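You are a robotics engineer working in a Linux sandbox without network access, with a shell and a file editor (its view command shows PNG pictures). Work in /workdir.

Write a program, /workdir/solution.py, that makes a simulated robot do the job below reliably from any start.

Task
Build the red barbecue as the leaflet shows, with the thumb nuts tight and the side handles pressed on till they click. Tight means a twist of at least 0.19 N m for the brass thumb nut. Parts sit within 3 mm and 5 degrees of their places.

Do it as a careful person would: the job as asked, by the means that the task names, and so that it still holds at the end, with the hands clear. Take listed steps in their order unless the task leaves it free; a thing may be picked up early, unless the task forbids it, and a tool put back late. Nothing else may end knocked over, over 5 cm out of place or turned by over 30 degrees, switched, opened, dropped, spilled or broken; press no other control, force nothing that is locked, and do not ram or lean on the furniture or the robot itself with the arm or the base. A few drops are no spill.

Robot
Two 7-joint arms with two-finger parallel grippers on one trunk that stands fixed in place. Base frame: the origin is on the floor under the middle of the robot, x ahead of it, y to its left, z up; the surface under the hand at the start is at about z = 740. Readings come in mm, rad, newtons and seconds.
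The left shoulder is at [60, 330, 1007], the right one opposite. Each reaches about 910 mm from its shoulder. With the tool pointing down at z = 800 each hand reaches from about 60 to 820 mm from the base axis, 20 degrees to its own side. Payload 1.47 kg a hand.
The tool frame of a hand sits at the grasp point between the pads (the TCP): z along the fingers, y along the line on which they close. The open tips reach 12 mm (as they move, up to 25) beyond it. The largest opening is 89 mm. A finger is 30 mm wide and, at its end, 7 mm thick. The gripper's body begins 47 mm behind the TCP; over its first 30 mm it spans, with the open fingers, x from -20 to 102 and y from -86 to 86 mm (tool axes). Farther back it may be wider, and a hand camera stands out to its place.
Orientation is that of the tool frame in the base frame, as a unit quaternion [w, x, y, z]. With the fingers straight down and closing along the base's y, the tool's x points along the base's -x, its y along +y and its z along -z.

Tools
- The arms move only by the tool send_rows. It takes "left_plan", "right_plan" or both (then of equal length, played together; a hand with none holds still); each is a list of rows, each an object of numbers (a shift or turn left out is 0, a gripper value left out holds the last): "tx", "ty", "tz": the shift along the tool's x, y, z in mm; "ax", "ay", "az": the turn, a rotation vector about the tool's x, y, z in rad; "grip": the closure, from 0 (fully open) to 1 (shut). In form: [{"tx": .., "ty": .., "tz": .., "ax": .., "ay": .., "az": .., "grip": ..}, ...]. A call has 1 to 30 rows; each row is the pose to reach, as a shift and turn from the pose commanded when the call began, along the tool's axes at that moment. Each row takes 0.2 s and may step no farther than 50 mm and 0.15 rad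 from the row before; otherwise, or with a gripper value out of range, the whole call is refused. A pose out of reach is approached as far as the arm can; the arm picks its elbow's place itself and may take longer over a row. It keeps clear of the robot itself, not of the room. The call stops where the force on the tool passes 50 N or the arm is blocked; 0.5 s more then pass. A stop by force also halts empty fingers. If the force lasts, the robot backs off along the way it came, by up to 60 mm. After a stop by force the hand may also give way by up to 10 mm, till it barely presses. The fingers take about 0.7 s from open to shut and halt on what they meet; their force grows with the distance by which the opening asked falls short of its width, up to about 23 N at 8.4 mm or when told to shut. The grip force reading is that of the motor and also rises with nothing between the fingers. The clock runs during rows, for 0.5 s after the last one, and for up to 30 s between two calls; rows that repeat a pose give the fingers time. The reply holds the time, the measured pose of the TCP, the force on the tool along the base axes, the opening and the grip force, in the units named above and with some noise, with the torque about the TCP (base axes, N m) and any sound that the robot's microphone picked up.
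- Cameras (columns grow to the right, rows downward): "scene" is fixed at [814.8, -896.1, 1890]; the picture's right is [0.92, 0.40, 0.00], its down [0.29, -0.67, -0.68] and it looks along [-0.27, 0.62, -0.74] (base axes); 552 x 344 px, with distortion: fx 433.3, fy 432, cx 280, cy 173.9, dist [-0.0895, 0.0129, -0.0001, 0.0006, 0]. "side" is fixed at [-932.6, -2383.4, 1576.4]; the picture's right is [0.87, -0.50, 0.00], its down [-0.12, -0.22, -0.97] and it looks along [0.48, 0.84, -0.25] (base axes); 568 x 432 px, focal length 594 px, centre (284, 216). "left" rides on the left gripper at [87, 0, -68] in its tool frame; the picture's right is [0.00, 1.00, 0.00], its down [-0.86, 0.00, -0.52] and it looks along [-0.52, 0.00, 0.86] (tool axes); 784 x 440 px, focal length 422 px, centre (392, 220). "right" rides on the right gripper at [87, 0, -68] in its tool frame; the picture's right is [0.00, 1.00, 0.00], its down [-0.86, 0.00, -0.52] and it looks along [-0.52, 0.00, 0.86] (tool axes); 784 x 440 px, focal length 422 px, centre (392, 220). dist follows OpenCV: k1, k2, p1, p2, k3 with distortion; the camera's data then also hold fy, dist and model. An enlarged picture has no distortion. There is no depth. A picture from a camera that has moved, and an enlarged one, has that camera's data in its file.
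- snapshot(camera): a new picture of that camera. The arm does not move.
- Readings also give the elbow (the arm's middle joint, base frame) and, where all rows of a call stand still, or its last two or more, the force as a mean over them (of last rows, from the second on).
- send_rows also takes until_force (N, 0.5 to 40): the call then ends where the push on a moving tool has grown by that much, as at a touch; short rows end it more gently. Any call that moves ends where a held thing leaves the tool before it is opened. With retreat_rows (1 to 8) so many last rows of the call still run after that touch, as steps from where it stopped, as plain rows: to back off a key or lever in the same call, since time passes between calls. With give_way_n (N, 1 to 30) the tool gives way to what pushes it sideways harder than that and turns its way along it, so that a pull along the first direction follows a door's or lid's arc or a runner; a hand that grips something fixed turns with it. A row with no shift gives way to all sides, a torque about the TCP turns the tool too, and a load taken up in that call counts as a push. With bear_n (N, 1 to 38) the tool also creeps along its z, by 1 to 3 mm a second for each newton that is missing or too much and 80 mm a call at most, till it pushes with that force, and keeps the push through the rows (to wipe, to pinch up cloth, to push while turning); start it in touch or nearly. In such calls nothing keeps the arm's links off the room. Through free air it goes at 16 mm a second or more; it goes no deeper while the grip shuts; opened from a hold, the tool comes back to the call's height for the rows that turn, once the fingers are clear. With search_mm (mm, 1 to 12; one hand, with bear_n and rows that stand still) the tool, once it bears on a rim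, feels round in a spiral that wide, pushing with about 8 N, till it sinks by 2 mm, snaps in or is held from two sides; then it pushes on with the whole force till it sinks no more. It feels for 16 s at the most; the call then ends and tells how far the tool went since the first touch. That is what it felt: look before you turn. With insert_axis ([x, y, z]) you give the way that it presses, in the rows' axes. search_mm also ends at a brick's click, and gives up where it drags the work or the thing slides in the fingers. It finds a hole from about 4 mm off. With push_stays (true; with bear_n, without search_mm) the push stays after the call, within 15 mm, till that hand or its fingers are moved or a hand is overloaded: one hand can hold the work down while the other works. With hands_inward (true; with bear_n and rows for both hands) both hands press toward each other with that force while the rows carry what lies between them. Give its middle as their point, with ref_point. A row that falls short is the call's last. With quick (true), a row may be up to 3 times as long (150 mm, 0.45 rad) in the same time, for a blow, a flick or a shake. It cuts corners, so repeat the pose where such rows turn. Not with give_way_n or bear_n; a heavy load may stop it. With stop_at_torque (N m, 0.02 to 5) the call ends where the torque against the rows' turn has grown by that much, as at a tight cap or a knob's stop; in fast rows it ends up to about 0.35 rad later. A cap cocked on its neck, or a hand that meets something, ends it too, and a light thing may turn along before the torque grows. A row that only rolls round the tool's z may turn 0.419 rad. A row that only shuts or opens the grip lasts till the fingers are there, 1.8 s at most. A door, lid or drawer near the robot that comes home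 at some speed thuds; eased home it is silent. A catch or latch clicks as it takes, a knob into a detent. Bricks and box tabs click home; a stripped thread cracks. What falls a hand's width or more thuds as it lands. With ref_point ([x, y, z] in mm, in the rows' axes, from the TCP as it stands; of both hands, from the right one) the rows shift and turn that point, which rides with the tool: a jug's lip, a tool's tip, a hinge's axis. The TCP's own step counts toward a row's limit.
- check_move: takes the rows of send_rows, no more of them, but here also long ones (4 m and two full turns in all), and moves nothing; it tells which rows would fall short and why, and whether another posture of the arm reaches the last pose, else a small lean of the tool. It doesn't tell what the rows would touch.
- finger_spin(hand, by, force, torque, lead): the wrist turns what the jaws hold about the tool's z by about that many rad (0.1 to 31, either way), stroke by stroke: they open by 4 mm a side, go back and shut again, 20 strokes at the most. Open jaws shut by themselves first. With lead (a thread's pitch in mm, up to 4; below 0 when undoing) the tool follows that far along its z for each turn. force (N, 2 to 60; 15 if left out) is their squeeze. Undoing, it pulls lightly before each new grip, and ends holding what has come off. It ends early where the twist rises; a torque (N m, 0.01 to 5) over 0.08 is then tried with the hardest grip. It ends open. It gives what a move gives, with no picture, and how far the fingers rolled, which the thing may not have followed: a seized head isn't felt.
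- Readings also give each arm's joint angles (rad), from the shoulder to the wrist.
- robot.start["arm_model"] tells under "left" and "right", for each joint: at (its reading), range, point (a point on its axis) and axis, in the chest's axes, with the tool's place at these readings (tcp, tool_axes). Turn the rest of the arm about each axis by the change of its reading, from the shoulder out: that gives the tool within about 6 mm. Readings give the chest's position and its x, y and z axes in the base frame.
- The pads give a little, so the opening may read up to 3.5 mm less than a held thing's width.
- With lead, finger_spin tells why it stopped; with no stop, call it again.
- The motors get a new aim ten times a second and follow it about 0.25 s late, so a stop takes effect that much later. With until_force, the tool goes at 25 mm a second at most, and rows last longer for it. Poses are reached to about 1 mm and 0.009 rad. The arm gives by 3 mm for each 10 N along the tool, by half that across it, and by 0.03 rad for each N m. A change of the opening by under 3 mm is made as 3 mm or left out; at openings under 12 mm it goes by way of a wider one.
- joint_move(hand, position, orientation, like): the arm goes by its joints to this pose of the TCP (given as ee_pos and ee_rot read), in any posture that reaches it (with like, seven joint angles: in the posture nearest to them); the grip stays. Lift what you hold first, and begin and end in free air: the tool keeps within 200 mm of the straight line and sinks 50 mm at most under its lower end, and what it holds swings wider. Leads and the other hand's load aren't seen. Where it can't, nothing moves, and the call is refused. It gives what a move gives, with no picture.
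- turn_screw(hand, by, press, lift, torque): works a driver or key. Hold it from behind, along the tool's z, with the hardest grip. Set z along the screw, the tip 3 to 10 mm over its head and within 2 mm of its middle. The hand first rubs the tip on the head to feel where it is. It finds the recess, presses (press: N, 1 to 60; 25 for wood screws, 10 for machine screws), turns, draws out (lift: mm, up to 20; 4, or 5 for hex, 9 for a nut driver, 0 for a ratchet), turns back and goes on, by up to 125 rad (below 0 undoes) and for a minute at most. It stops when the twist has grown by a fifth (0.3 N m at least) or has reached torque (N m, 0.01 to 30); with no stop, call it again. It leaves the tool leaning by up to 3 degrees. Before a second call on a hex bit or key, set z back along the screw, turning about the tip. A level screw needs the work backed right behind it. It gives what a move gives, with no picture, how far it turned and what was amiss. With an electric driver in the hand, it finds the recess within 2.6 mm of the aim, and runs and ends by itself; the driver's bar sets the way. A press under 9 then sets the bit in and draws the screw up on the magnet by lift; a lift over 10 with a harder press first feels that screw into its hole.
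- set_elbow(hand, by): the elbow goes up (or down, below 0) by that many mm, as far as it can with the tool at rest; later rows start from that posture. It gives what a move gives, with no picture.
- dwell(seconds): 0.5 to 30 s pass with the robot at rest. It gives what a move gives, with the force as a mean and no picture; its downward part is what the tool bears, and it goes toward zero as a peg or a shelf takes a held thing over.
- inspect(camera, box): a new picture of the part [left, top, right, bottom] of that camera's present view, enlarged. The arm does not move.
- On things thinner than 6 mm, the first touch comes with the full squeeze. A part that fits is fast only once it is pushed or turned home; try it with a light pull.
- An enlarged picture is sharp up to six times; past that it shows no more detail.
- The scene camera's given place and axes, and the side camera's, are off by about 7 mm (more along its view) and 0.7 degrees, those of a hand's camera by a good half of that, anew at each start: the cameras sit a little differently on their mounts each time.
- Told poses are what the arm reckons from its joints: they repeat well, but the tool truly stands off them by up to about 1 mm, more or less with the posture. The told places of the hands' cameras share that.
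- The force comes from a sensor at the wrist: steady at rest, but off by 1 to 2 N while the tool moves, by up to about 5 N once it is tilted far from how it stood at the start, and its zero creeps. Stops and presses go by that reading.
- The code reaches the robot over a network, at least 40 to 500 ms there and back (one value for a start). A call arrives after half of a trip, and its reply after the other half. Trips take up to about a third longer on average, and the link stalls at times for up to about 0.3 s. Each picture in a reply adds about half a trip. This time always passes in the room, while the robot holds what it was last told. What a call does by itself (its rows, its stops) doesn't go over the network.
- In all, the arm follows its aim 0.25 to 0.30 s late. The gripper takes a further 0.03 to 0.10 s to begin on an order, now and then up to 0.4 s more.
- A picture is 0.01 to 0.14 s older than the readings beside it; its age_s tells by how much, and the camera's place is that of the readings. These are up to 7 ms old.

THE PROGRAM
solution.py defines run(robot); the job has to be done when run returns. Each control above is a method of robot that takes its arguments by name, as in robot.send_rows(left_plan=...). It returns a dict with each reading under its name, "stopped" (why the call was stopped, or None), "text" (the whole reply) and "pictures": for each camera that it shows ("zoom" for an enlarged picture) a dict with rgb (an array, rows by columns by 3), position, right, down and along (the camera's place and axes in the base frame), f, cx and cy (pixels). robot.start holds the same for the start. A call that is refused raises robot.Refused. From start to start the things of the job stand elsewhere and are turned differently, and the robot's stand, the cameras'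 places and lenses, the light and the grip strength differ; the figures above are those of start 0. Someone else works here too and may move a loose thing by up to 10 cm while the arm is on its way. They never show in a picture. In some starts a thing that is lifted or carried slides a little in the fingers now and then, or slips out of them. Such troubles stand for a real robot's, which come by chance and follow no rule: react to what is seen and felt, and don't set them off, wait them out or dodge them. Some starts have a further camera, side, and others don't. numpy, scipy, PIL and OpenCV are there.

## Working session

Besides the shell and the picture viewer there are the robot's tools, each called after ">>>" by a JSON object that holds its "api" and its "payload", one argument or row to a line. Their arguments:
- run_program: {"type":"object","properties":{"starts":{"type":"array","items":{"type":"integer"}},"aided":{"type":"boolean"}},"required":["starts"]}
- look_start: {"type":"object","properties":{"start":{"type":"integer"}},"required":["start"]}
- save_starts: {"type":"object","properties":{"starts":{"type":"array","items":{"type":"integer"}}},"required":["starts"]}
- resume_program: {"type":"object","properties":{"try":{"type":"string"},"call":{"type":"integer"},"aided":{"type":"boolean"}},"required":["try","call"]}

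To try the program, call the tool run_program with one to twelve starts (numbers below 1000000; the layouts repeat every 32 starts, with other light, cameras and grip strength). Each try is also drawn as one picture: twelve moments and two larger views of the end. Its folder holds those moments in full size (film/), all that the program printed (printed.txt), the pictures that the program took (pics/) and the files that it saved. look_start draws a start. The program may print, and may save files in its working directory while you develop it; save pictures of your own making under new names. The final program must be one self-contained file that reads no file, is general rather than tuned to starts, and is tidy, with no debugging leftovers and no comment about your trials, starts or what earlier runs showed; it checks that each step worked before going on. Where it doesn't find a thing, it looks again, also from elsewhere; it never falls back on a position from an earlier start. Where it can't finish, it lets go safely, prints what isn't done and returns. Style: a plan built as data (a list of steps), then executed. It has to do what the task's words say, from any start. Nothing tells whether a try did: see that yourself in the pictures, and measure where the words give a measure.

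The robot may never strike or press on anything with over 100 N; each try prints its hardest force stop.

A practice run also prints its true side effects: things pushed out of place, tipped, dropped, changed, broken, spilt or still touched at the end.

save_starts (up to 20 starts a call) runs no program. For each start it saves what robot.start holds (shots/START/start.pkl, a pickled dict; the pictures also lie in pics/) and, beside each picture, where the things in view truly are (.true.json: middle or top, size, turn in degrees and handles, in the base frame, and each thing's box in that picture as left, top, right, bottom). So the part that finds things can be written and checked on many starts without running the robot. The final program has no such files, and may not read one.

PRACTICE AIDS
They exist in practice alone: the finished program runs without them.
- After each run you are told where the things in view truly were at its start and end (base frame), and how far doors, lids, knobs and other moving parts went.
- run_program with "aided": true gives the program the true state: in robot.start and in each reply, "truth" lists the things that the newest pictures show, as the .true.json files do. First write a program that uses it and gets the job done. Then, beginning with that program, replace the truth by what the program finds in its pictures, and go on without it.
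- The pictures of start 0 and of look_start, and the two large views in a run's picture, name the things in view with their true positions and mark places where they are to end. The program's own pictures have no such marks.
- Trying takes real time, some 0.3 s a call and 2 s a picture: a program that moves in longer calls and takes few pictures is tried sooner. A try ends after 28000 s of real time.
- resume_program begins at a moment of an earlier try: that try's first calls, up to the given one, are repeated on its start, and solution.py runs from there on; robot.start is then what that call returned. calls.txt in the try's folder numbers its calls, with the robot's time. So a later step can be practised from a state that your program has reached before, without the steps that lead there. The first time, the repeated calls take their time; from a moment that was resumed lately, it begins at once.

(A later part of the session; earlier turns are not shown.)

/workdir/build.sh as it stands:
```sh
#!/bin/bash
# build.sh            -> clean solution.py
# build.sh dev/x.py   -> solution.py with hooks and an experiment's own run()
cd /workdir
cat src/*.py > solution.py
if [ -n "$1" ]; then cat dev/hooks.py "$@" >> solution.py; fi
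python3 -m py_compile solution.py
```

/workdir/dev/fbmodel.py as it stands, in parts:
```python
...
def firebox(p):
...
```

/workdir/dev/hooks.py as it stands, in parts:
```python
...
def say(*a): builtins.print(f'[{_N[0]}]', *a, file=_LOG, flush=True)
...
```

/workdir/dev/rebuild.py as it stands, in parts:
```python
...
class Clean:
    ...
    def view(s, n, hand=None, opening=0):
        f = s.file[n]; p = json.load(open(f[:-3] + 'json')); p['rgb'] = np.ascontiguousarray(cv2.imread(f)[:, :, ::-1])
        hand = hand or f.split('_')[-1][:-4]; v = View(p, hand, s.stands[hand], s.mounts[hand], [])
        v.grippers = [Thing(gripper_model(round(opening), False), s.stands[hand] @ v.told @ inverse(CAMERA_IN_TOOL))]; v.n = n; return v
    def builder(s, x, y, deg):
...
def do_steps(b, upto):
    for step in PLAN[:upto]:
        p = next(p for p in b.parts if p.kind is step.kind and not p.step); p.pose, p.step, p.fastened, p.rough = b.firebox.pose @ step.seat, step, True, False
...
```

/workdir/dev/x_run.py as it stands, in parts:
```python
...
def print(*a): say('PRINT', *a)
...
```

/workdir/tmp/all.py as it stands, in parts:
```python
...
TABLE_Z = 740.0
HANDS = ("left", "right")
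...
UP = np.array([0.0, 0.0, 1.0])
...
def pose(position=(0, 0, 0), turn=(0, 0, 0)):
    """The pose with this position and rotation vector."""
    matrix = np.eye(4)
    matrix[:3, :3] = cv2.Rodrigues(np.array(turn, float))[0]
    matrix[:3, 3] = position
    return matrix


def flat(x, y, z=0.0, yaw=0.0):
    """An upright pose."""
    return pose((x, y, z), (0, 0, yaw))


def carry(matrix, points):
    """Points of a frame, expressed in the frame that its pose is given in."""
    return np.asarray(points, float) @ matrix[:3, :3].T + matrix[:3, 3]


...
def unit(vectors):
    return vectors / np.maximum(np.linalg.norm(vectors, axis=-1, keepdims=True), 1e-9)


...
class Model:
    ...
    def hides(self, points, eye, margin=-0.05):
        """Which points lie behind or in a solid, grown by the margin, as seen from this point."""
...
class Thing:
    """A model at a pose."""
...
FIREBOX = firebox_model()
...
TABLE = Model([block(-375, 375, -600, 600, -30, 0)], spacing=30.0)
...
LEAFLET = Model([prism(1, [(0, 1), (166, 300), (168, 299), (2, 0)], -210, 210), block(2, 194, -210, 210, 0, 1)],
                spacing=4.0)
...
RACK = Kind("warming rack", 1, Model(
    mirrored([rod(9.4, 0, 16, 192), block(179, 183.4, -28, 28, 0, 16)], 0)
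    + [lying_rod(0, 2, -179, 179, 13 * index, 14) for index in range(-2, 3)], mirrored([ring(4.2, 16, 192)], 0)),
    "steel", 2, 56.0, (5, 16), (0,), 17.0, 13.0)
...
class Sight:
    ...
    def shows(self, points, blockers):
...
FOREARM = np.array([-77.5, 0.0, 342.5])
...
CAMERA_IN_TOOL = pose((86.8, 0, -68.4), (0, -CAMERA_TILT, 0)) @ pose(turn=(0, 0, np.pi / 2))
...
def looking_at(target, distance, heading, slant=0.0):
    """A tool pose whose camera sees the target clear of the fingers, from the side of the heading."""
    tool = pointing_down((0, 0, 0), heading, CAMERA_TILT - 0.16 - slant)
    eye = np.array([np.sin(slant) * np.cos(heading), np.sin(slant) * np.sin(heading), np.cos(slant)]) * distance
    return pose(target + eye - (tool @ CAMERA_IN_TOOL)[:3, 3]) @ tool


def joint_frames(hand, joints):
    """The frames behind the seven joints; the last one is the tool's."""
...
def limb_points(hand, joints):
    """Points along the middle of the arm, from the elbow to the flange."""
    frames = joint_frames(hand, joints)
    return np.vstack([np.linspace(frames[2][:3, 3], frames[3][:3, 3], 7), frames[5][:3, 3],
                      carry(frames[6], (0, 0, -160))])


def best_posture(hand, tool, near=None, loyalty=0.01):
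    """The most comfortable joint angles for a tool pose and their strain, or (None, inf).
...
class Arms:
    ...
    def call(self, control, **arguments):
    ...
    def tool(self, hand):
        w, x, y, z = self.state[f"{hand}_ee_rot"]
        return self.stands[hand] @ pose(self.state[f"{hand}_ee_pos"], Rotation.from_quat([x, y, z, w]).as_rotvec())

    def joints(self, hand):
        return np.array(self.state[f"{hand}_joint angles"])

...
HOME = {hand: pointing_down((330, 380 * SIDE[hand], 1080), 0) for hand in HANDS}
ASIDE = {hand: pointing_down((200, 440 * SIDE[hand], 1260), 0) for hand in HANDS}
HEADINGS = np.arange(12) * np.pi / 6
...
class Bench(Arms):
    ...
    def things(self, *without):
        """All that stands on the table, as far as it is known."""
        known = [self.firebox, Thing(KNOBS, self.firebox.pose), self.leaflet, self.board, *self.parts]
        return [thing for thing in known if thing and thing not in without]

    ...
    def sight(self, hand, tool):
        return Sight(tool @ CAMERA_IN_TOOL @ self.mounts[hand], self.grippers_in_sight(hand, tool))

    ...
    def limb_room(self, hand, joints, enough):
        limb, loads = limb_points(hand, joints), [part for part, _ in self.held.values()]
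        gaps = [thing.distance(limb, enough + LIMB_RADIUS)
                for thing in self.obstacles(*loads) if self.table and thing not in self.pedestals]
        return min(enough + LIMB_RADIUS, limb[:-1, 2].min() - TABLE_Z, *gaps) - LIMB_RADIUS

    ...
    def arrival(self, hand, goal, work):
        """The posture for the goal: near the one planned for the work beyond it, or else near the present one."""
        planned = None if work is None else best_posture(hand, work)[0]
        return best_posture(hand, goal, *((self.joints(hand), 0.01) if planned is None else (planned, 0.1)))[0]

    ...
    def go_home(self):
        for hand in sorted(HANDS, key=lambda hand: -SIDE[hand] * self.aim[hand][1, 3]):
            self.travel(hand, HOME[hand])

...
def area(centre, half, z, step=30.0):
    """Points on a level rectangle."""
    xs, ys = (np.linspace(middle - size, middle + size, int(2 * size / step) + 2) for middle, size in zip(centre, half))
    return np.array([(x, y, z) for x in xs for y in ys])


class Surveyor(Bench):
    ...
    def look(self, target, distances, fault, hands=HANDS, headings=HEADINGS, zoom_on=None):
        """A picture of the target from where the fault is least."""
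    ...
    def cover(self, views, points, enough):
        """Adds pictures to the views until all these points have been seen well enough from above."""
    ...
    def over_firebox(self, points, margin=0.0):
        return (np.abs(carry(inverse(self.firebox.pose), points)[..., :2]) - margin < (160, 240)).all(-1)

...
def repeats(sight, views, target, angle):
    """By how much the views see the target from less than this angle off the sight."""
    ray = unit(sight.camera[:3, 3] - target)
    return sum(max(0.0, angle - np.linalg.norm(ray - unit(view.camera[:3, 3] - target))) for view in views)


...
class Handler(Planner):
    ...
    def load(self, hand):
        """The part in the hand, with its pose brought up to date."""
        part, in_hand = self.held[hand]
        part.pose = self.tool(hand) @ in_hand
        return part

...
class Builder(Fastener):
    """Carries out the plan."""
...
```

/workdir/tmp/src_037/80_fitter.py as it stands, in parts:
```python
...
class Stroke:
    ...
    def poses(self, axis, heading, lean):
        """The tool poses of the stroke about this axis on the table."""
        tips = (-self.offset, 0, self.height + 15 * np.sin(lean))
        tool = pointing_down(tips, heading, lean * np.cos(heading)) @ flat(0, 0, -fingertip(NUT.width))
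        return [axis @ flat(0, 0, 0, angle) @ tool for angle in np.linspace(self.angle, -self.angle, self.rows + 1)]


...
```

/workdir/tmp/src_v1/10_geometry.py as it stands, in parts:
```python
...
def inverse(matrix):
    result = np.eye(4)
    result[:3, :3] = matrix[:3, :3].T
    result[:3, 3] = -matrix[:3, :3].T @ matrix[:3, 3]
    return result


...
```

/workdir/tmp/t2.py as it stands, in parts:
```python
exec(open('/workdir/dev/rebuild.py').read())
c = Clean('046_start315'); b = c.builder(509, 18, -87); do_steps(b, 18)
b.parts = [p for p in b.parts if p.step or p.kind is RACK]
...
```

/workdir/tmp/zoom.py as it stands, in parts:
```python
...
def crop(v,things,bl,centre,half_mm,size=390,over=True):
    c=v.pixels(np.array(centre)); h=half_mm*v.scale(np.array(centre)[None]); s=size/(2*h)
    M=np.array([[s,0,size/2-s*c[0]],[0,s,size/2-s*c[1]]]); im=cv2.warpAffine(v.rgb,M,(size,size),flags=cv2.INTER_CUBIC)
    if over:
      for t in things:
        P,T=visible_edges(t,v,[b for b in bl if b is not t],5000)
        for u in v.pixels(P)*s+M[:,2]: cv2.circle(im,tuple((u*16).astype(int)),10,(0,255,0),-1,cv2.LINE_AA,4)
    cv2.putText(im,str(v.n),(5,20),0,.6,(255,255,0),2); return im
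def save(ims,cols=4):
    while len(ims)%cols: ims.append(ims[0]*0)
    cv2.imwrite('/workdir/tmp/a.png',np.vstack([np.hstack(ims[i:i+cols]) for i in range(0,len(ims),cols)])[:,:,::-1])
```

```bash
cd /workdir; cat > tmp/t3.py <<'EOF'
exec(open('/workdir/dev/rebuild.py').read())
c = Clean('046_start315'); b = c.builder(509, 18, -87); do_steps(b, 18)
b.parts = [p for p in b.parts if p.step or p.kind is RACK]
def put(hand, tool, joints):
    x, y, z, w = Rotation.from_matrix(tool[:3, :3]).as_quat(); b.aim[hand] = tool
    b.state.update({f'{hand}_ee_pos': (tool - b.stands[hand])[:3, 3], f'{hand}_ee_rot': [w, x, y, z], f'{hand}_joint angles': joints})
views = []
for n in (1168, 1171, 1173, 1176, 1178, 1180, 1213, 1215, 1217, 1219, 1221, 1225, 1227):
    hand = c.file[n].split('_')[-1][:-4]; v = c.view(n); T = b.stands[hand] @ v.told @ inverse(CAMERA_IN_TOOL)
    put(hand, T, best_posture(hand, T, b.joints(hand))[0]); views.append(v)
S0 = {h: (b.aim[h], b.joints(h)) for h in HANDS}
log = []
def swing(hand, tool, joints):
    rooms = [b.limb_room(hand, j, 300) for j in np.linspace(b.joints(hand), joints, 12)]
    log.append(f'{hand[0]}>{tool[:3, 3].round()} {joints.round(1) if hand == "left" else ""} {min(rooms):.0f}'); put(hand, tool, joints)
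def send(hand, poses, *a, **k):
    log.append('send'); put(hand, poses[-1], best_posture(hand, poses[-1], b.joints(hand), 1.0)[0])
b.swing, b.send = swing, send
b.snap = lambda hand, z=None: None
points = carry(b.table.pose, area((0, 0), TABLE.high[:2] - 10, 10, 40)); points[b.over_firebox(points), 2] = TABLE_Z + FIREBOX.high[2] + 15
blockers = [thing for thing in b.things() if thing not in b.parts]
def worth(sight): return sight.shows(points, blockers) * unit(sight.camera[:3, 3] - points)[:, 2] ** 2
hidden = np.any([thing.model.hides(carry(inverse(thing.pose), points), 1e5 * UP, 12) for thing in blockers], 0)
lack = np.where(hidden, 0, 1.4 - sum(map(worth, views))).clip(0); near = np.exp(-(cdist(points, points) / 120) ** 2)
sc = near @ lack ** 2
for worst in [i for i in np.argsort(-sc) if points[i, 1] > 0][:14]:
    target = points[worst]; focus = lack * (0.3 + near[worst])
    for h in HANDS: put(h, *S0[h])
    log.clear()
    try: b.look(target, (400,), lambda sight: 6 * (1 - worth(sight) @ focus / focus.sum()) + 3 * repeats(sight, views, target, 0.4), ['left'])
    except Trouble as e: log.append(str(e))
    print(target.round(), '%.1f' % sc[worst], log)
EOF
python3 tmp/t3.py | cut -c1-260
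```

```text
[924.  24. 750.] 8.5 ['l>[ 781.   24. 1024.] [ 0.7  0.7 -0.4  1.2 -0.   0.7  0.5] 147']
[924.  63. 750.] 7.8 ['l>[ 781.   63. 1024.] [ 0.6  0.6 -0.3  1.3 -0.1  0.6  0.5] 145']
[885.  24. 750.] 7.6 ['l>[ 762.   95. 1024.] [ 0.1  0.5  0.3  1.5  0.   0.5 -0.3] 137']
[885.  63. 750.] 7.0 ['l>[777. 251. 970.] [-0.8  1.   1.1  1.5  0.1  0.6 -1.3] 72']
[924. 102. 750.] 6.4 ['l>[815. 290. 970.] [-0.7  1.   1.   1.2  0.2  0.8 -1.4] 81']
[885. 102. 750.] 5.8 ['l>[777. 290. 970.] [-0.9  1.   1.2  1.4  0.   0.7 -1.3] 80']
[847.  24. 750.] 5.6 ['l>[745. 200. 982.] [-0.2  0.6  0.4  1.4  0.2  0.9  2.1] 116']
[847.  63. 750.] 5.2 ['l>[745. 240. 982.] [-0.3  0.6  0.4  1.4  0.2  1.   2. ] 115']
[924. 142. 750.] 4.7 ['l>[815. 330. 970.] [-0.7  1.1  1.   1.1  0.1  0.9 -1.4] 74']
[847. 102. 750.] 4.2 ['l>[738. 290. 970.] [-1.   1.   1.2  1.7  0.   0.6 -1.3] 59']
[885. 142. 750.] 4.2 ['l>[ 814.  265. 1024.] [-0.3  0.9  0.6  0.8  0.1  1.1 -1.1] 109']
[808.  24. 750.] 3.4 ['l>[706. 200. 982.] [-0.2  0.5  0.4  1.6  0.3  0.9  2. ] 116']
[847. 142. 750.] 3.1 ['l>[ 776.  265. 1024.] [-0.5  0.8  0.8  1.2  0.1  1.  -1.1] 109']
[808.  63. 750.] 3.1 ['l>[706. 240. 982.] [-0.3  0.4  0.4  1.6  0.3  0.9  2. ] 117']
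```

```bash
cd /workdir; cat > tmp/t4.py <<'EOF'
exec(open('/workdir/dev/rebuild.py').read())
c = Clean('046_start315')
for seed in range(8):
    rng = np.random.default_rng(seed)
    b = c.builder(509, 18, -87); do_steps(b, 18)
    b.parts = [p for p in b.parts if p.step or p.kind is RACK]
    print('leaflet', tw(b.leaflet.pose)) if not seed else None
    if seed: b.leaflet.pose = b.leaflet.pose @ flat(*rng.normal(0, 2, 2), 0, rng.normal(0, 0.005)); b.table.pose = b.table.pose @ flat(*rng.normal(0, 0.5, 2))
    def put(hand, tool, joints):
        x, y, z, w = Rotation.from_matrix(tool[:3, :3]).as_quat(); b.aim[hand] = tool
        b.state.update({f'{hand}_ee_pos': (tool - b.stands[hand])[:3, 3], f'{hand}_ee_rot': [w, x, y, z], f'{hand}_joint angles': joints})
    views = []
    for n in (1168, 1171, 1173, 1176, 1178, 1180):
        hand = c.file[n].split('_')[-1][:-4]; v = c.view(n); T = b.stands[hand] @ v.told @ inverse(CAMERA_IN_TOOL)
        put(hand, T, best_posture(hand, T, b.joints(hand))[0]); views.append(b.sight(hand, T))
    log = []
    def swing(hand, tool, joints):
        rooms = [b.limb_room(hand, j, 300) for j in np.linspace(b.joints(hand), joints, 12)]
        log.append(f'{hand[0]}{tool[:3, 3].round()}' + (f'{joints.round(1)}{min(rooms):.0f}' if hand == 'left' and min(rooms) < 90 else '')); put(hand, tool, joints)
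    def send(hand, poses, *a, **k):
        log.append('send'); put(hand, poses[-1], best_posture(hand, poses[-1], b.joints(hand), 1.0)[0])
    b.swing, b.send = swing, send
    b.snap = lambda hand, z=None: (log.append('|'), b.sight(hand, b.tool(hand)))[1]
    points = carry(b.table.pose, area((0, 0), TABLE.high[:2] - 10, 10, 40)); points[b.over_firebox(points), 2] = TABLE_Z + FIREBOX.high[2] + 15
    b.cover(views, points, 1.4)
    print(seed, ' '.join(' '.join(log).split()).replace('.', '.').replace('[ ', '['), flush=True)
EOF
python3 tmp/t4.py | cut -c1-520
```

```text
leaflet [705.86 -17.91 740.     0.    -0.   -88.13]
0 r[762. -377. 1024.] | l[270. 440. 1054.] | l[762. 464. 1024.] | l[781. 24. 1024.] | r[280. -500. 1054.] | r[762. -519. 1024.] | r[241. -201. 1054.] | l[279. 389. 1054.] | r[707. -134. 970.] | l[814. 490. 1024.] |
1 r[762. -377. 1024.] | l[269. 441. 1054.] | l[761. 464. 1024.] | r[279. -500. 1054.] | r[746. -117. 982.] | send r[762. -519. 1072.] send | r[241. -200. 1054.] | r[330. -380. 1080.] r[200. -440. 1260.] l[330. 380. 1080.] l[199. 398. 1057.][0.8 -1.4 -0.5 2.5 -0.4 2. -2.1]28 | l[813. 491. 1024.][0.2 0.9 -0.6 0.9 -0.1 1. 1. ]28 | r[706. -133. 970.] |
2 r[761. -376. 1024.] | l[269. 441. 1054.] | l[760. 465. 1024.] | r[279. -499. 1054.] | r[780. -15. 1024.] | send r[761. -519. 1144.] send | r[240. -200. 1054.] | l[278. 390. 1054.] | send l[787. 475. 1084.] send | r[706. -133. 970.] |
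3 r[762. -377. 1024.] | l[270. 440. 1054.] | l[761. 464. 1024.] | r[280. -500. 1054.] | r[747. -157. 982.] | send r[762. -559. 1042.] send | r[241. -201. 1054.] | l[279. 389. 1054.] | send l[788. 474. 1084.] send | r[815. -361. 1000.] send |
4 r[744. -410. 1024.] | l[270. 440. 1054.] | l[762. 463. 1024.] | r[280. -501. 1054.] | l[707. 23. 970.][1.3 0.7 -1. 1.9 0. -0. 0.8]59 | r[763. -339. 1024.] | r[242. -202. 1054.] | send l[280. 388. 1090.] send | l[814. 490. 1024.] |
5 r[763. -377. 1024.] | l[270. 441. 1054.] | l[762. 464. 1024.] | l[782. 24. 1024.] | r[280. -499. 1054.] | r[763. -519. 1024.] | r[241. -200. 1054.] | l[279. 390. 1054.] | r[707. -133. 970.] | l[814. 491. 1024.] |
6 r[762. -377. 1024.] | l[270. 441. 1054.] | l[762. 464. 1024.] | r[280. -500. 1054.] | r[781. -15. 1024.] | send r[762. -519. 1144.] send | r[241. -200. 1054.] | r[330. -380. 1080.] r[200. -440. 1260.] l[330. 380. 1080.] l[279. 215. 1080.][1.2 -0.9 -0.4 2.3 -0.3 1.7 -1.8]65 send | send l[788. 475. 1084.][0.2 0.8 -0.5 0.9 -0.2 1.1 1. ]66 send | r[707. -133. 970.] |
7 r[762. -377. 1024.] | l[270. 440. 1054.] | l[761. 464. 1024.] | r[280. -500. 1054.] | r[746. -118. 982.] | send r[762. -520. 1072.] send | r[241. -201. 1054.] | l[279. 389. 1054.] | send l[788. 474. 1084.] send | r[706. -134. 970.] |
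```

```bash
cd /workdir; cat > tmp/t5.py <<'EOF'
exec(open('/workdir/dev/offb.py').read())
rows = []
for d in sorted(glob.glob('/workdir/runs/03[0-9]_*') + glob.glob('/workdir/runs/04[0134]_*')):
    try: S = pickle.load(open(d + '/state.pkl', 'rb')); table = S['table']
    except Exception: continue
    best = None
    for n, c, k, r in S['trace']:
        if 'left_joint angles' not in r: continue
        j = np.array(r['left_joint angles']); L = carry(inverse(table), limb_points('left', j)); g = 620 - L[:, 1].max() - 62
        if best is None or g < best[0]: best = (g, n, int(L[:, 1].argmax()), L[L[:, 1].argmax()].round(), joint_frames('left', j)[2][:3, 1].round(1), j.round(1))
    if best: rows.append((best[0], d[-12:], *best[1:]))
for r in sorted(rows, key=lambda r: r[0])[:22]: print('%.0f' % r[0], *r[1:])
print(len(rows))
EOF
python3 tmp/t5.py; cat > tmp/t6.py <<'EOF'
exec(open('/workdir/dev/rebuild.py').read())
c = Clean('046_start315'); b = c.builder(509, 18, -87)
v = c.view(1148); p = json.load(open(c.file[1148][:-3] + 'json'))
def ray(u, w): return v.camera[:3, :3] @ np.array([(u - p['cx']) / p['f'], (w - p['cy']) / p['f'], 1])
for name, (u, w), z in (('foot', (262, 92), 0), ('footR', (281, 97), 0), ('table corner', (297, 11), 740)):
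    r = ray(u, w); print(name, carry(inverse(b.table.pose), v.camera[:3, 3] + r * (z - v.camera[2, 3]) / r[2]).round())
EOF
python3 tmp/t6.py
```

```text
-2 036_start227 199 7 [ 47. 560. 371.] [-0.3  0.8 -0.5] [-0.8  0.9  0.7  1.2  0.2  1.2 -0.4]
7 040_start281 610 7 [126. 551. 322.] [-0.5  0.9 -0.1] [-0.6  1.1  0.1  0.7  0.1  1.2 -1.3]
10 044_start306 718 7 [ 80. 548. 263.] [-0.4  0.8 -0.5] [-0.6  1.3  0.5  0.6  0.   0.9 -1.1]
13 039_start274 628 7 [ 81. 545. 297.] [-0.4  0.8 -0.3] [-0.6  1.2  0.3  0.7  0.1  0.9 -1. ]
18 035_start209 576 7 [132. 540. 309.] [-0.5  0.9 -0.2] [-0.6  1.1  0.2  1.   0.1  0.8 -0.8]
19 038_start260 767 8 [ 25. 539. 196.] [-0.3  0.7  0.6] [ 0.1  1.  -0.8  1.4  0.8  1.1  2.3]
19 044_start305 651 7 [113. 539. 267.] [-0.5  0.9 -0.1] [-0.6  1.1  0.2  0.9  0.2  0.8 -0.8]
20 039_start273 594 7 [115. 538. 289.] [-0.5  0.9 -0.2] [-0.6  1.1  0.2  1.   0.1  0.8 -0.8]
22 040_start286 711 7 [-119.  536.  282.] [-0.5  0.8 -0. ] [-0.6  0.4  0.   2.1 -0.   0.6 -0.5]
23 039_start276 732 8 [ 69. 535. 191.] [-0.6  0.8 -0.1] [-0.7  1.1  0.1  1.1  0.1  0.8 -0.5]
24 038_start265 547 7 [ 62. 534. 324.] [-0.5  0.9  0. ] [-0.5  1.  -0.   1.   0.   1.2 -1. ]
25 037_start251 592 7 [147. 533. 304.] [-0.3  0.9 -0. ] [-0.4  1.   0.1  1.1  0.   1.  -0.5]
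25 040_start283 576 7 [145. 533. 331.] [-0.3  0.9 -0. ] [-0.4  0.9  0.1  1.1  0.   1.  -0.5]
25 036_start219 208 7 [146. 533. 325.] [-0.3  0.9  0. ] [-0.3  0.9 -0.   1.1  0.1  1.  -0.6]
28 037_start239 514 0 [-394.  530.  317.] [ 0.3  0.  -0.9] [ 1.8 -1.5 -1.2  3.1  0.4 -0.5  0.8]
29 040_start278 615 8 [-55. 529. 249.] [-0.4  0.9 -0.1] [-0.6  0.4  0.2  2.1  0.   0.  -0.2]
37 035_start170 581 8 [152. 521. 206.] [-0.5  0.9 -0.1] [-0.6  1.2  0.2  0.9  0.1  0.8 -0.5]
37 038_start266 648 8 [136. 521. 229.] [-0.5  0.8 -0.2] [-0.6  1.1  0.2  0.9 -0.   0.8 -0.5]
37 037_start252 522 8 [-198.  521.  262.] [-0.8  0.6  0.1] [-0.5  0.2 -0.4  2.2  0.1  0.8 -0.9]
38 038_start257 620 7 [ 46. 520. 472.] [-0.1  0.9 -0.4] [-0.7  0.6  0.7  1.4  0.1  0.9 -1.1]
38 044_start298 731 8 [135. 520. 185.] [-0.5  0.8 -0.2] [-0.6  1.2  0.2  0.9 -0.   0.7 -0.5]
38 038_start261 579 8 [158. 520. 194.] [-0.3  0.8 -0.4] [-0.6  1.1  0.5  1.1 -0.6  1.  -2.6]
87
foot [-625.  623. -740.]
footR [-575.  611. -740.]
table corner [-373.  599.   -0.]
```

```bash
cd /workdir; sed -e "s/L = carry(inverse(table), limb_points('left', j));/L = carry(inverse(table), limb_points('left', j))[:3];/" -e "s/\[:22\]/[:14]/" tmp/t5.py > tmp/t7.py; python3 tmp/t7.py; python3 - <<'EOF'
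import pickle, glob, numpy as np
ys=[]
for d in glob.glob('/workdir/runs/0[34]*'):
    try: ys.append(pickle.load(open(d+'/state.pkl','rb'))['table'][1,3])
    except Exception: pass
print(np.sort(np.round(ys))[:20])
EOF
```

```text
28 037_start239 514 0 [-394.  530.  317.] [ 0.3  0.  -0.9] [ 1.8 -1.5 -1.2  3.1  0.4 -0.5  0.8]
36 036_start219 199 0 [-524.  522.  471.] [ 0.7  0.5 -0.4] [ 1.3 -1.  -0.6  2.4 -0.4  1.7 -2.5]
45 035_start215 36 0 [-383.  513.  458.] [ 0.3  0.5 -0.8] [ 1.8 -0.9 -1.3  1.8 -0.3  1.3 -1.1]
47 040_start279 36 0 [-390.  511.  452.] [ 0.3  0.5 -0.8] [ 1.8 -0.9 -1.4  1.8 -0.3  1.3 -1.1]
49 040_start280 31 0 [-411.  509.  467.] [ 0.4  0.6 -0.7] [ 1.7 -0.9 -1.3  1.9 -0.2  1.2 -1.1]
54 040_start283 28 0 [-563.  504.  479.] [ 0.   0.7 -0.7] [ 1.  -0.8 -1.2  2.2 -0.1  1.3 -1.5]
55 035_start211 362 0 [-580.  503.  526.] [ 0.8  0.5 -0.4] [ 1.5 -0.6 -0.6  2.2 -0.6  1.  -2.6]
55 /031_start65 366 0 [-329.  503.  401.] [-0.2  0.8 -0.5] [-0.7  1.   0.7  1.6  0.   0.5 -1.2]
56 037_start251 33 0 [-417.  502.  477.] [ 0.4  0.6 -0.7] [ 1.7 -0.8 -1.3  1.9 -0.2  1.2 -1.1]
56 039_start271 427 0 [-524.  502.  433.] [ 0.9  0.3 -0.4] [ 1.4 -1.1 -0.4  2.5 -0.7  1.3 -2.5]
57 039_start275 442 0 [-580.  501.  527.] [ 0.8  0.5 -0.4] [ 1.5 -0.6 -0.6  2.2 -0.6  1.  -2.6]
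57 044_start303 450 0 [-524.  501.  434.] [ 0.9  0.3 -0.4] [ 1.4 -1.1 -0.4  2.5 -0.7  1.3 -2.5]
58 032_start135 421 0 [-490.  500.  434.] [ 0.8  0.3 -0.4] [ 1.4 -1.1 -0.5  2.5 -0.7  1.3 -2.5]
58 032_start131 371 0 [-571.  500.  440.] [ 0.8  0.4 -0.4] [ 1.4 -1.1 -0.5  2.5 -0.7  1.3 -2.5]
87
[-29. -28. -28. -27. -27. -27. -27. -27. -27. -26. -25. -24. -24.  21.
  23.  23.  23.  23.  23.  23.]
```

```bash
cd /workdir; cat dev/hooks.py | head -120; cat > tmp/t8.py <<'EOF'
exec(open('/workdir/tmp/t4.py').read().split('for seed')[0])
b = c.builder(509, 18, -87)
for target in ((194, 378, 750), (194, 417, 750), (194, 456, 750)):
    opts = []
    for heading, slant in itertools.product(HEADINGS, (-0.6, -0.3, 0.0, 0.3, 0.6, 0.9)):
        T = looking_at(np.array(target), 400, heading, slant)
        if np.linalg.norm(T[:3, 3] - (199, 398, 1057)) < 3: print(target, heading, slant, T[:3, 3])
EOF
python3 tmp/t8.py
```

```text
# ---- development hooks (never part of the final program) ----
import pickle, time, os, json, traceback
np.set_printoptions(suppress=True, linewidth=200, precision=2)
_LOG = open('dev.txt', 'w'); _T0 = time.time(); _N = [0]; _VIEWS = []; _FITS = []; _QUIET = [True]; _LIVE = collections.deque(maxlen=4); _TRACE = []
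import builtins
def say(*a): builtins.print(f'[{_N[0]}]', *a, file=_LOG, flush=True)
def tw(M): return twist_of(M) * [1, 1, 1, 1e3, 1e3, 1e3]
_call = Arms.call
def _logged_call(self, control, **k):
    try: r = _call(self, control, **k)
    except Trouble as e: say('REFUSED', e); raise
    _N[0] += 1
    _TRACE.append((_N[0], control, {a: b for a, b in k.items() if not a.endswith('_plan')}, {a: b for a, b in r.items() if a != 'pictures'}))
    extra = ' / '.join(l for l in r['text'].split('\n') if not l.startswith(('left_', 'right_', 'chest', 'time', 'left joints', 'right joints', 'stopped in row')))[:400]
    stop = str(r.get('stopped')).split('; the commanded')[0]
    if (r.get('stopped') and 'changed by as much' not in stop) or control not in ('send_rows', 'snapshot', 'inspect', 'joint_move') or 'bear_n' in k or any(w in r['text'] for w in ('reach', 'sound', 'heard', 'click', 'thud')):
        say(control, 'stopped:', stop, '|', extra, *[('T', r[h + '_ft_torque'], self.force(h), self.opening(h)) for h in HANDS if 'stop_at_torque' in k and h + '_plan' in k], *[(h, self.force(h).round(1), self.tool(h)[2, 3]) for h in HANDS if 'bear_n' in k and h + '_plan' in k])
    return r
Arms.call = _logged_call
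_snap = Bench.snap
def _logged_snap(self, hand, zoom_on=None):
    v = _snap(self, hand, zoom_on); v.n = _N[0]; v.zoom = zoom_on is not None; _LIVE.append(v)
    _VIEWS.append(dict(n=v.n, hand=hand, zoom=v.zoom, opening=self.opening(hand), tool=self.tool(hand), other=(self.tool(OTHER[hand]), self.opening(OTHER[hand])), told=v.told, focal=v.focal, centre=v.centre)); return v
Bench.snap = _logged_snap
_travel = Bench.travel
def _logged_travel(self, hand, goal, work=None):
    _travel(self, hand, goal, work)
    _QUIET[0] or say('travel', hand, goal[:3, 3].round(), 'err', np.round(apart(goal, self.tool(hand)), 3), 'q', self.joints(hand).round(1))
Bench.travel = _logged_travel
def part_list(b): return [(p.kind.name, p.pose, PLAN.index(p.step) if p.step else None) for p in b.parts]
def save_state(b, **more):
    pickle.dump(dict(views=_VIEWS, fits=_FITS, confirms=_CONF, trace=_TRACE, mounts=b.mounts, stands=b.stands, firebox=b.firebox and b.firebox.pose, table=b.table and b.table.pose, leaflet=b.leaflet and b.leaflet.pose, board=b.board and b.board.pose, parts=part_list(b), **more), open('state.pkl', 'wb'))
def start_number(): return int(os.getcwd().split('start')[-1])
KBN = {k.name: k for k in KINDS}
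def restore(b, S):
    b.stands = S.get('stands', b.stands); b.aim = {h: b.tool(h) for h in HANDS}; b.mounts = S['mounts']; b.firebox = Thing(FIREBOX, S['firebox']); b.table = Thing(TABLE, S['table']); b.leaflet = Thing(LEAFLET, S['leaflet']); b.board = S['board'] is not None and Thing(BOARD, S['board']) or None
    b.parts = [Part(KBN[n].model, T, KBN[n], None if m is None else PLAN[m], f or m is not None) for (n, T, m), f in zip(S['parts'], S.get('fastened', [False] * 99))]; b.aim = S["aim"] or b.aim
    b.held = {h: (b.parts[i], T) for h, (i, T) in S.get('held', {}).items()}; b.source = S.get('source'); b.misses = [m for m in S.get('misses', []) if isinstance(m, tuple)]
    for p in b.parts: p.rough = p.kind is NUT and not p.step and not b.in_firebox(p)
    if S.get('part'):
        i, n, T = S['part']; b.part = b.parts[i] if i is not None else Part(KBN[n].model, T, KBN[n])
_CK = {}
def checkpoint(b, note):
    _CK[_N[0]] = dict(n=_N[0], note=note, time=b.state['time'], aim=dict(b.aim), mounts=b.mounts, stands=b.stands, firebox=b.firebox.pose, table=b.table.pose, leaflet=b.leaflet.pose, board=b.board and b.board.pose, parts=part_list(b),
                      held={h: (b.parts.index(p), T) for h, (p, T) in b.held.items()}, fastened=[p.fastened for p in b.parts], source=b.source, misses=list(b.misses),
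                      part=b.part and (b.parts.index(b.part) if b.part in b.parts else None, b.part.kind.name, b.part.pose))
    pickle.dump(_CK, open('ck.pkl', 'wb')); say('===', note, 't %.0f cpu %.0f real %.0f' % (b.state['time'], time.process_time(), time.time() - _T0)); save_state(b)
def resumed(b):
    """the checkpoint named in tmp/resume.txt (run folder, key), if this is a resumed try"""
    if b.state['time'] < 1: return None
    run, k = open('/workdir/tmp/resume.txt').read().split(); S = pickle.load(open(f'/workdir/runs/{run}/ck.pkl', 'rb'))[int(k)]
    restore(b, S); _N[0] = S['n']; say('resumed', run, k, S['time'], b.state['time']); return S
def wrap_method(cls, name, after):
    old = getattr(cls, name)
    def new(self, *a, **k):
        r = old(self, *a, **k); after(self, r, *a, **k); return r
    setattr(cls, name, new)
def F(b, hand): return 'F', b.force(hand).round(1), 'w', b.opening(hand)
def name_of(thing): return getattr(getattr(thing, 'kind', None), 'name', 'firebox' if thing.model is FIREBOX or len(thing.model.solids) >= len(FIREBOX.solids) else '-')
_locate = locate
def locate(thing, views, blockers, spread, bounds, frame):
    r = _locate(thing, views, blockers, spread, bounds, frame)
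    say('   loc', name_of(thing), [v.n for v in views], '%.2f/%.2f' % (r.match, r.weakest), 'moved', tw(inverse(frame) @ r.pose @ inverse(thing.pose) @ frame).round(1))
    _FITS.append(dict(ns=[v.n for v in views], cams=[v.camera for v in views], kind=[k.name for k in KINDS if k.model is thing.model], before=[v.before and v.before.n for v in views], start=thing.pose, pose=r.pose, frame=frame, doubt=(spread, bounds),
                      blockers=[(name_of(t), t.pose) for t in blockers if name_of(t) != '-']))
    return r
_fit_nut = fit_nut
def fit_nut(*a):
    r = _fit_nut(*a); say('   fit_nut %.2f/%.2f' % (r.match, r.weakest), r.pose[:3, 3].round(1), 'tilt %.2f' % tilt_of(r.pose)); return r
_misfit = misfit
def misfit(part, seat, standoff=0.0):
    r = _misfit(part, seat, standoff); say('   misfit %.1f' % r, tw(inverse(nearest_alike(part, seat)) @ part.pose).round(1)); return r
def way_text(b, r):
    if r.first: return f'PASS {r.first.hand}->{r.hand} cost {r.cost:.2f} from {r.first.start[:3, 3].round()} meet {r.first.end[:3, 3].round()} to {r.end[:3, 3].round()}'
    direct = r.end[2, 3] > TABLE_Z + 30
    return f"{r.hand} cost {r.cost:.2f} lean {np.arcsin((r.start @ r.hold)[2, 0]):.2f} from {r.start[:3, 3].round()} tilt {tilt_of(r.start):.2f} to {r.end[:3, 3].round()} " + ('DRAG' if r.dragged else 'direct' if direct else 'HALT')
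wrap_method(Planner, 'next_way', lambda b, r, *a: say('WAY', way_text(b, r)))
_confirm = Surveyor.confirm; _CONF = []
def confirm(b, part):
    n0, start, t0 = _N[0], part.pose, time.process_time(); known = [(p.kind.name, p.pose) for p in b.parts if p is not part]
    r = _confirm(b, part)
    views = [v for v in _LIVE if v.n > n0]
    _CONF.append(dict(kind=part.kind.name, start=start, pose=part.pose, ok=r, ns=[v.n for v in views], cams=[v.camera for v in views], known=known, firebox=b.firebox.pose))
    say('CONFIRM', part.kind.name, r, [v.n for v in views], 'from', Thing(part.model, start).middle().round(), 'to', part.middle().round(), 'tilt %.2f' % tilt_of(part.pose), 'cpu %.0f' % (time.process_time() - t0)); return r
Surveyor.confirm = confirm
_faw = fit_any_way_up
def fit_any_way_up(*a):
    r = _faw(*a); say('   any way up %.2f/%.2f' % (r.match, r.weakest), 'tilt %.2f' % tilt_of(r.pose)); return r
wrap_method(Surveyor, 'look_again', lambda b, r, part: say('LOOKED AGAIN', part.kind.name, 'missing', [(k.name, b.missing(k)) for k in KINDS if b.missing(k)], 'cpu %.0f' % time.process_time()))
wrap_method(Handler, 'take', lambda b, r, way: say('took', *F(b, way.hand)))
wrap_method(Fastener, 'screw', lambda b, r, hand, *a: say('screwed', *F(b, hand), 't', b.state['time']))
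wrap_method(Fastener, 'start_thread', lambda b, r, hand, *a: say('thread', r, *F(b, hand), b.tool(hand)[2, 3]))
wrap_method(Surveyor, 'find_parts', lambda b, r, *a: say('missing', [(k.name, b.missing(k)) for k in KINDS if b.missing(k)]))
wrap_method(Surveyor, 'calibrate_cameras', lambda b, r, *a: say('CAL', r, [(b.stands[h][:2, 3].round(1), tw(b.mounts[h]).round(1)) for h in HANDS]))
_review = Surveyor.review
def review(b, views):
    before = list(b.parts); _review(b, views); say('review lost', [(p.kind.name, p.middle().round()) for p in before if p not in b.parts])
Surveyor.review = review
```

```bash
cd /workdir; cat > tmp/t9.py <<'EOF'
s = open('/workdir/tmp/t4.py').read().replace('for seed in range(8):', 'GOALS = []\nfor seed in (1, 6, 9, 10, 11, 12, 13, 14):')
s = s.replace("    b.swing, b.send = swing, send\n", """    b.swing, b.send = swing, send
    def travel(hand, goal, work=None, b=b, log=log):
        n = len(log); Builder.travel(b, hand, goal, work)
        if hand == 'left' and goal[0, 3] < 300 and len(log) - n > 3: GOALS.append(goal); print('GOAL', goal[:3, 3].round(), goal[:3, 2].round(2), goal[:3, 0].round(2), log[n:], flush=True)
    b.travel = travel
""").replace("    print(seed,", "    (seed,").replace(", flush=True)\n", ")\n")
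exec(s)
pickle.dump(GOALS, open('/workdir/tmp/goals.pkl', 'wb'))
EOF
python3 tmp/t9.py | cut -c1-330
```

```text
GOAL [ 199.  398. 1057.] [-0.07 -0.04 -1.  ] [-0.86 -0.5   0.08] ['r[ 330. -380. 1080.]', 'r[ 200. -440. 1260.]', 'l[ 330.  380. 1080.]', 'l[ 199.  398. 1057.][ 0.8 -1.4 -0.5  2.5 -0.4  2.  -2.1]28']
GOAL [ 199.  398. 1057.] [-0.07 -0.04 -1.  ] [-0.86 -0.5   0.08] ['r[ 330. -380. 1080.]', 'r[ 200. -440. 1260.]', 'l[ 330.  380. 1080.]', 'l[ 279.  215. 1080.][ 1.2 -0.9 -0.4  2.3 -0.3  1.7 -1.8]65', 'send']
GOAL [ 199.  398. 1057.] [-0.07 -0.04 -1.  ] [-0.86 -0.5   0.08] ['r[ 330. -380. 1080.]', 'r[ 200. -440. 1260.]', 'l[ 330.  380. 1080.]', 'l[ 279.  215. 1080.][ 1.2 -0.9 -0.4  2.3 -0.3  1.7 -1.8]65', 'send']
```

```bash
cd /workdir; cat > dev/x_elbow.py <<'EOF'

def run(robot):
    b = Builder(robot); _QUIET[0] = False
    b.stands, b.mounts, b.firebox.pose, table, leaflet, board, parts = pickle.load(open('/workdir/runs/046_start315/rebuilt2.pkl', 'rb'))
    b.aim = {h: b.tool(h) for h in HANDS}
    b.call("send_rows", left_plan=[{"grip": 1.0}], right_plan=[{"grip": 1.0}]); b.go_home()
    b.table, b.leaflet = Thing(TABLE, table), Thing(LEAFLET, leaflet)
    goal = pickle.load(open('/workdir/tmp/goals.pkl', 'rb'))[0]
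    def report(note):
        j = b.joints('left'); L = carry(inverse(table), limb_points('left', j))
        say(note, j.round(2), 'elbow', L[0].round(), 'told', b.state['left_elbow'], 'room %.0f' % b.limb_room('left', j, 200), 'hinge', joint_frames('left', j)[2][:3, 1].round(2))
    try:
        b.travel('right', ASIDE['right'])
        for shift in (0, 6):
            b.table.pose = table @ flat(0, 10)
            g = pose((0, shift, 0)) @ goal
            say('planned', b.arrival('left', g, None).round(2))
            try: b.travel('left', g); report('arrived')
            except Trouble as e: report(str(e)); break
            b.travel('left', HOME['left'])
        b.go_home()
    except Exception: say(traceback.format_exc())
EOF
./build.sh dev/x_elbow.py
```

```text
(no output)
```

>>> {"api": "run_program", "payload": {
  "starts": [315],
  "aided": true
}}

```text
start 315: the program ran to its end; ended at 20 s after 7 calls; force stops 0; side effects: none; picture: runs/047_start315/film.png
truly, at the start (base frame, mm): red firebox middle [509.0, 18.0, 796.0], turned -87.0 degrees; short burner tube middle [373.0, -256.0, 749.0], turned 89.0 degrees; short heat tent middle [537.0, -421.0, 750.0], turned 2.0 degrees; narrow iron grate middle [341.0, 362.0, 746.0], turned -94.0 degrees; short burner tube middle [348.0, -327.0, 749.0], turned -83.0 degrees; short heat tent middle [615.0, -411.0, 750.0], turned 0.0 degrees; narrow iron grate middle [367.0, 513.0, 746.0], turned -89.0 degrees; short burner tube middle [340.0, -386.0, 749.0], turned -89.0 degrees; short heat tent middle [760.0, -456.0, 750.0], turned -139.0 degrees; narrow iron grate middle [590.0, 412.0, 746.0], turned 2.0 degrees; flame channel middle [281.0, 240.0, 747.0], turned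 162.0 degrees; rack post middle [439.0, -464.0, 806.0], turned -94.0 degrees; flame channel middle [321.0, -140.0, 747.0], turned -84.0 degrees; rack post middle [436.0, -514.0, 806.0], turned -94.0 degrees; warming rack middle [262.0, -17.0, 748.0], turned -89.0 degrees; grease cup middle [753.0, -299.0, 761.0], turned -116.0 degrees
truly, at the end (base frame, mm): red firebox middle [509.0, 18.0, 796.0], turned -87.0 degrees; short burner tube middle [373.0, -256.0, 749.0], turned 89.0 degrees; short heat tent middle [537.0, -421.0, 750.0], turned 2.0 degrees; narrow iron grate middle [341.0, 362.0, 746.0], turned -94.0 degrees; short burner tube middle [348.0, -327.0, 749.0], turned -83.0 degrees; short heat tent middle [615.0, -411.0, 750.0], turned 0.0 degrees; narrow iron grate middle [367.0, 513.0, 746.0], turned -89.0 degrees; short burner tube middle [340.0, -386.0, 749.0], turned -89.0 degrees; short heat tent middle [760.0, -456.0, 750.0], turned -139.0 degrees; narrow iron grate middle [590.0, 412.0, 746.0], turned 2.0 degrees; flame channel middle [281.0, 240.0, 747.0], turned 162.0 degrees; rack post middle [439.0, -464.0, 806.0], turned -94.0 degrees; flame channel middle [321.0, -140.0, 747.0], turned -84.0 degrees; rack post middle [436.0, -514.0, 806.0], turned -94.0 degrees; warming rack middle [262.0, -17.0, 748.0], turned -89.0 degrees; grease cup middle [753.0, -299.0, 761.0], turned -116.0 degrees
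```

```bash
cd /workdir; ./build.sh; cat runs/047_start315/dev.txt | cut -c1-300
```

```text
[2] travel right [ 330. -380. 1080.] err [0.69 0.01] q [-0.  -0.7 -0.1  2.3 -0.1  1.5 -0.1]
[3] travel left [ 330.  380. 1080.] err [0.15 0.  ] q [-0.2 -0.7  0.   2.3  0.   1.5 -0.2]
[4] travel right [ 200. -440. 1260.] err [0.74 0.01] q [-0.3 -0.7 -0.1  1.7 -0.1  2.1 -0.4]
[4] planned [ 0.83 -1.41 -0.47  2.47 -0.43  2.05 -2.07]
[5] joint_move stopped: stopped (left hand): the arm was blocked (forearm on something outside) | the left forearm leant on something, up to 99 N / hardest press of base, trunk or arm so far: 99 N / stops so far: 1 / stopped (left hand): the arm was blocked (forearm on something outside); the comman
[5] the left arm was stopped on its way: stopped (left hand): the arm was blocked (forearm on something outside); the commanded pose is now the measured one [ 0.68 -1.34 -0.42  2.48 -0.4   1.99 -2.05] elbow [-699.  495.  382.] told [-139.9, 518.0, 1122.0] room 73 hinge [ 0.5   0.77 -0.4 ]
[6] travel right [ 330. -380. 1080.] err [0.61 0.  ] q [-0.2 -0.7  0.   2.3  0.   1.5 -0.2]
[7] travel left [ 330.  380. 1080.] err [0.72 0.  ] q [-0.1 -0.7 -0.1  2.3 -0.   1.5 -0.1]
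```

```bash
cd /workdir; ls runs/047_start315/film; python3 - <<'EOF'
exec(open('/workdir/dev/offb.py').read())
j = np.array([ 0.68, -1.34, -0.42,  2.48, -0.4,   1.99, -2.05]); F = joint_frames('left', j)
e = F[2][:3, 3]; print('elbow', e.round(), 'corner', (e + F[3][:3, 0] * FOREARM[0]).round(), 'wrist', F[3][:3, 3].round(), 'hinge', F[2][:3, 1].round(2), 'x', F[3][:3, 0].round(2), 'z', F[3][:3, 2].round(2))
from PIL import Image
fs = sorted(glob.glob('/workdir/runs/047_start315/film/*.png'))
ims = [Image.open(f).convert('RGB') for f in fs[6:10]]; print(ims[0].size)
W = Image.new('RGB', (1600, 1000))
for i, im in enumerate(ims): W.paste(im.crop((100, 0, 500, 250)).resize((800, 500), Image.LANCZOS), ((i % 2) * 800, (i // 2) * 500))
W.save('/workdir/tmp/a.png')
EOF
grep -l "leant on" runs/*/dev.txt; grep -h "leant on" runs/*/dev.txt | cut -c1-200 | head -20
```

```text
00_0s.png
01_0s.png
02_5s.png
03_5s.png
04_5s.png
05_11s.png
06_11s.png
07_17s.png
08_17s.png
09_17s.png
10_20s.png
11_20s.png
elbow [-140.  519. 1121.] corner [-150.  560. 1186.] wrist [ 142.  433. 1311.] hinge [ 0.5   0.77 -0.4 ] x [ 0.13 -0.52 -0.84] z [ 0.85 -0.37  0.37]
(640, 400)
runs/038_start260/dev.txt
runs/039_start270/dev.txt
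runs/040_start284/dev.txt
runs/047_start315/dev.txt
[399] joint_move stopped: stopped (right hand): the arm was blocked (hand on the other arm) | the left upper arm leant on something, up to 37 N / head pan, tilt: [0.176, 0.953] / hardest press of base
[332] send_rows stopped: stopped in row 15 (right hand): the arm was blocked (forearm on something outside) | the right forearm leant on something, up to 56 N / hardest press of base, trunk or arm so 
[166] send_rows stopped: stopped in row 5 (left hand): the arm was blocked | the left forearm leant on something, up to 84 N / stops so far: 1
[170] send_rows stopped: stopped in row 5 (left hand): the arm was blocked | the left forearm leant on something, up to 79 N / stops so far: 2
[174] send_rows stopped: stopped in row 5 (left hand): the arm was blocked (forearm on something outside) | the left forearm leant on something, up to 44 N / stops so far: 3
[178] send_rows stopped: stopped in row 5 (left hand): the arm was blocked (forearm on something outside) | the left forearm leant on something, up to 42 N / stops so far: 4
[5] joint_move stopped: stopped (left hand): the arm was blocked (forearm on something outside) | the left forearm leant on something, up to 99 N / hardest press of base, trunk or arm so far: 99 N / s
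```

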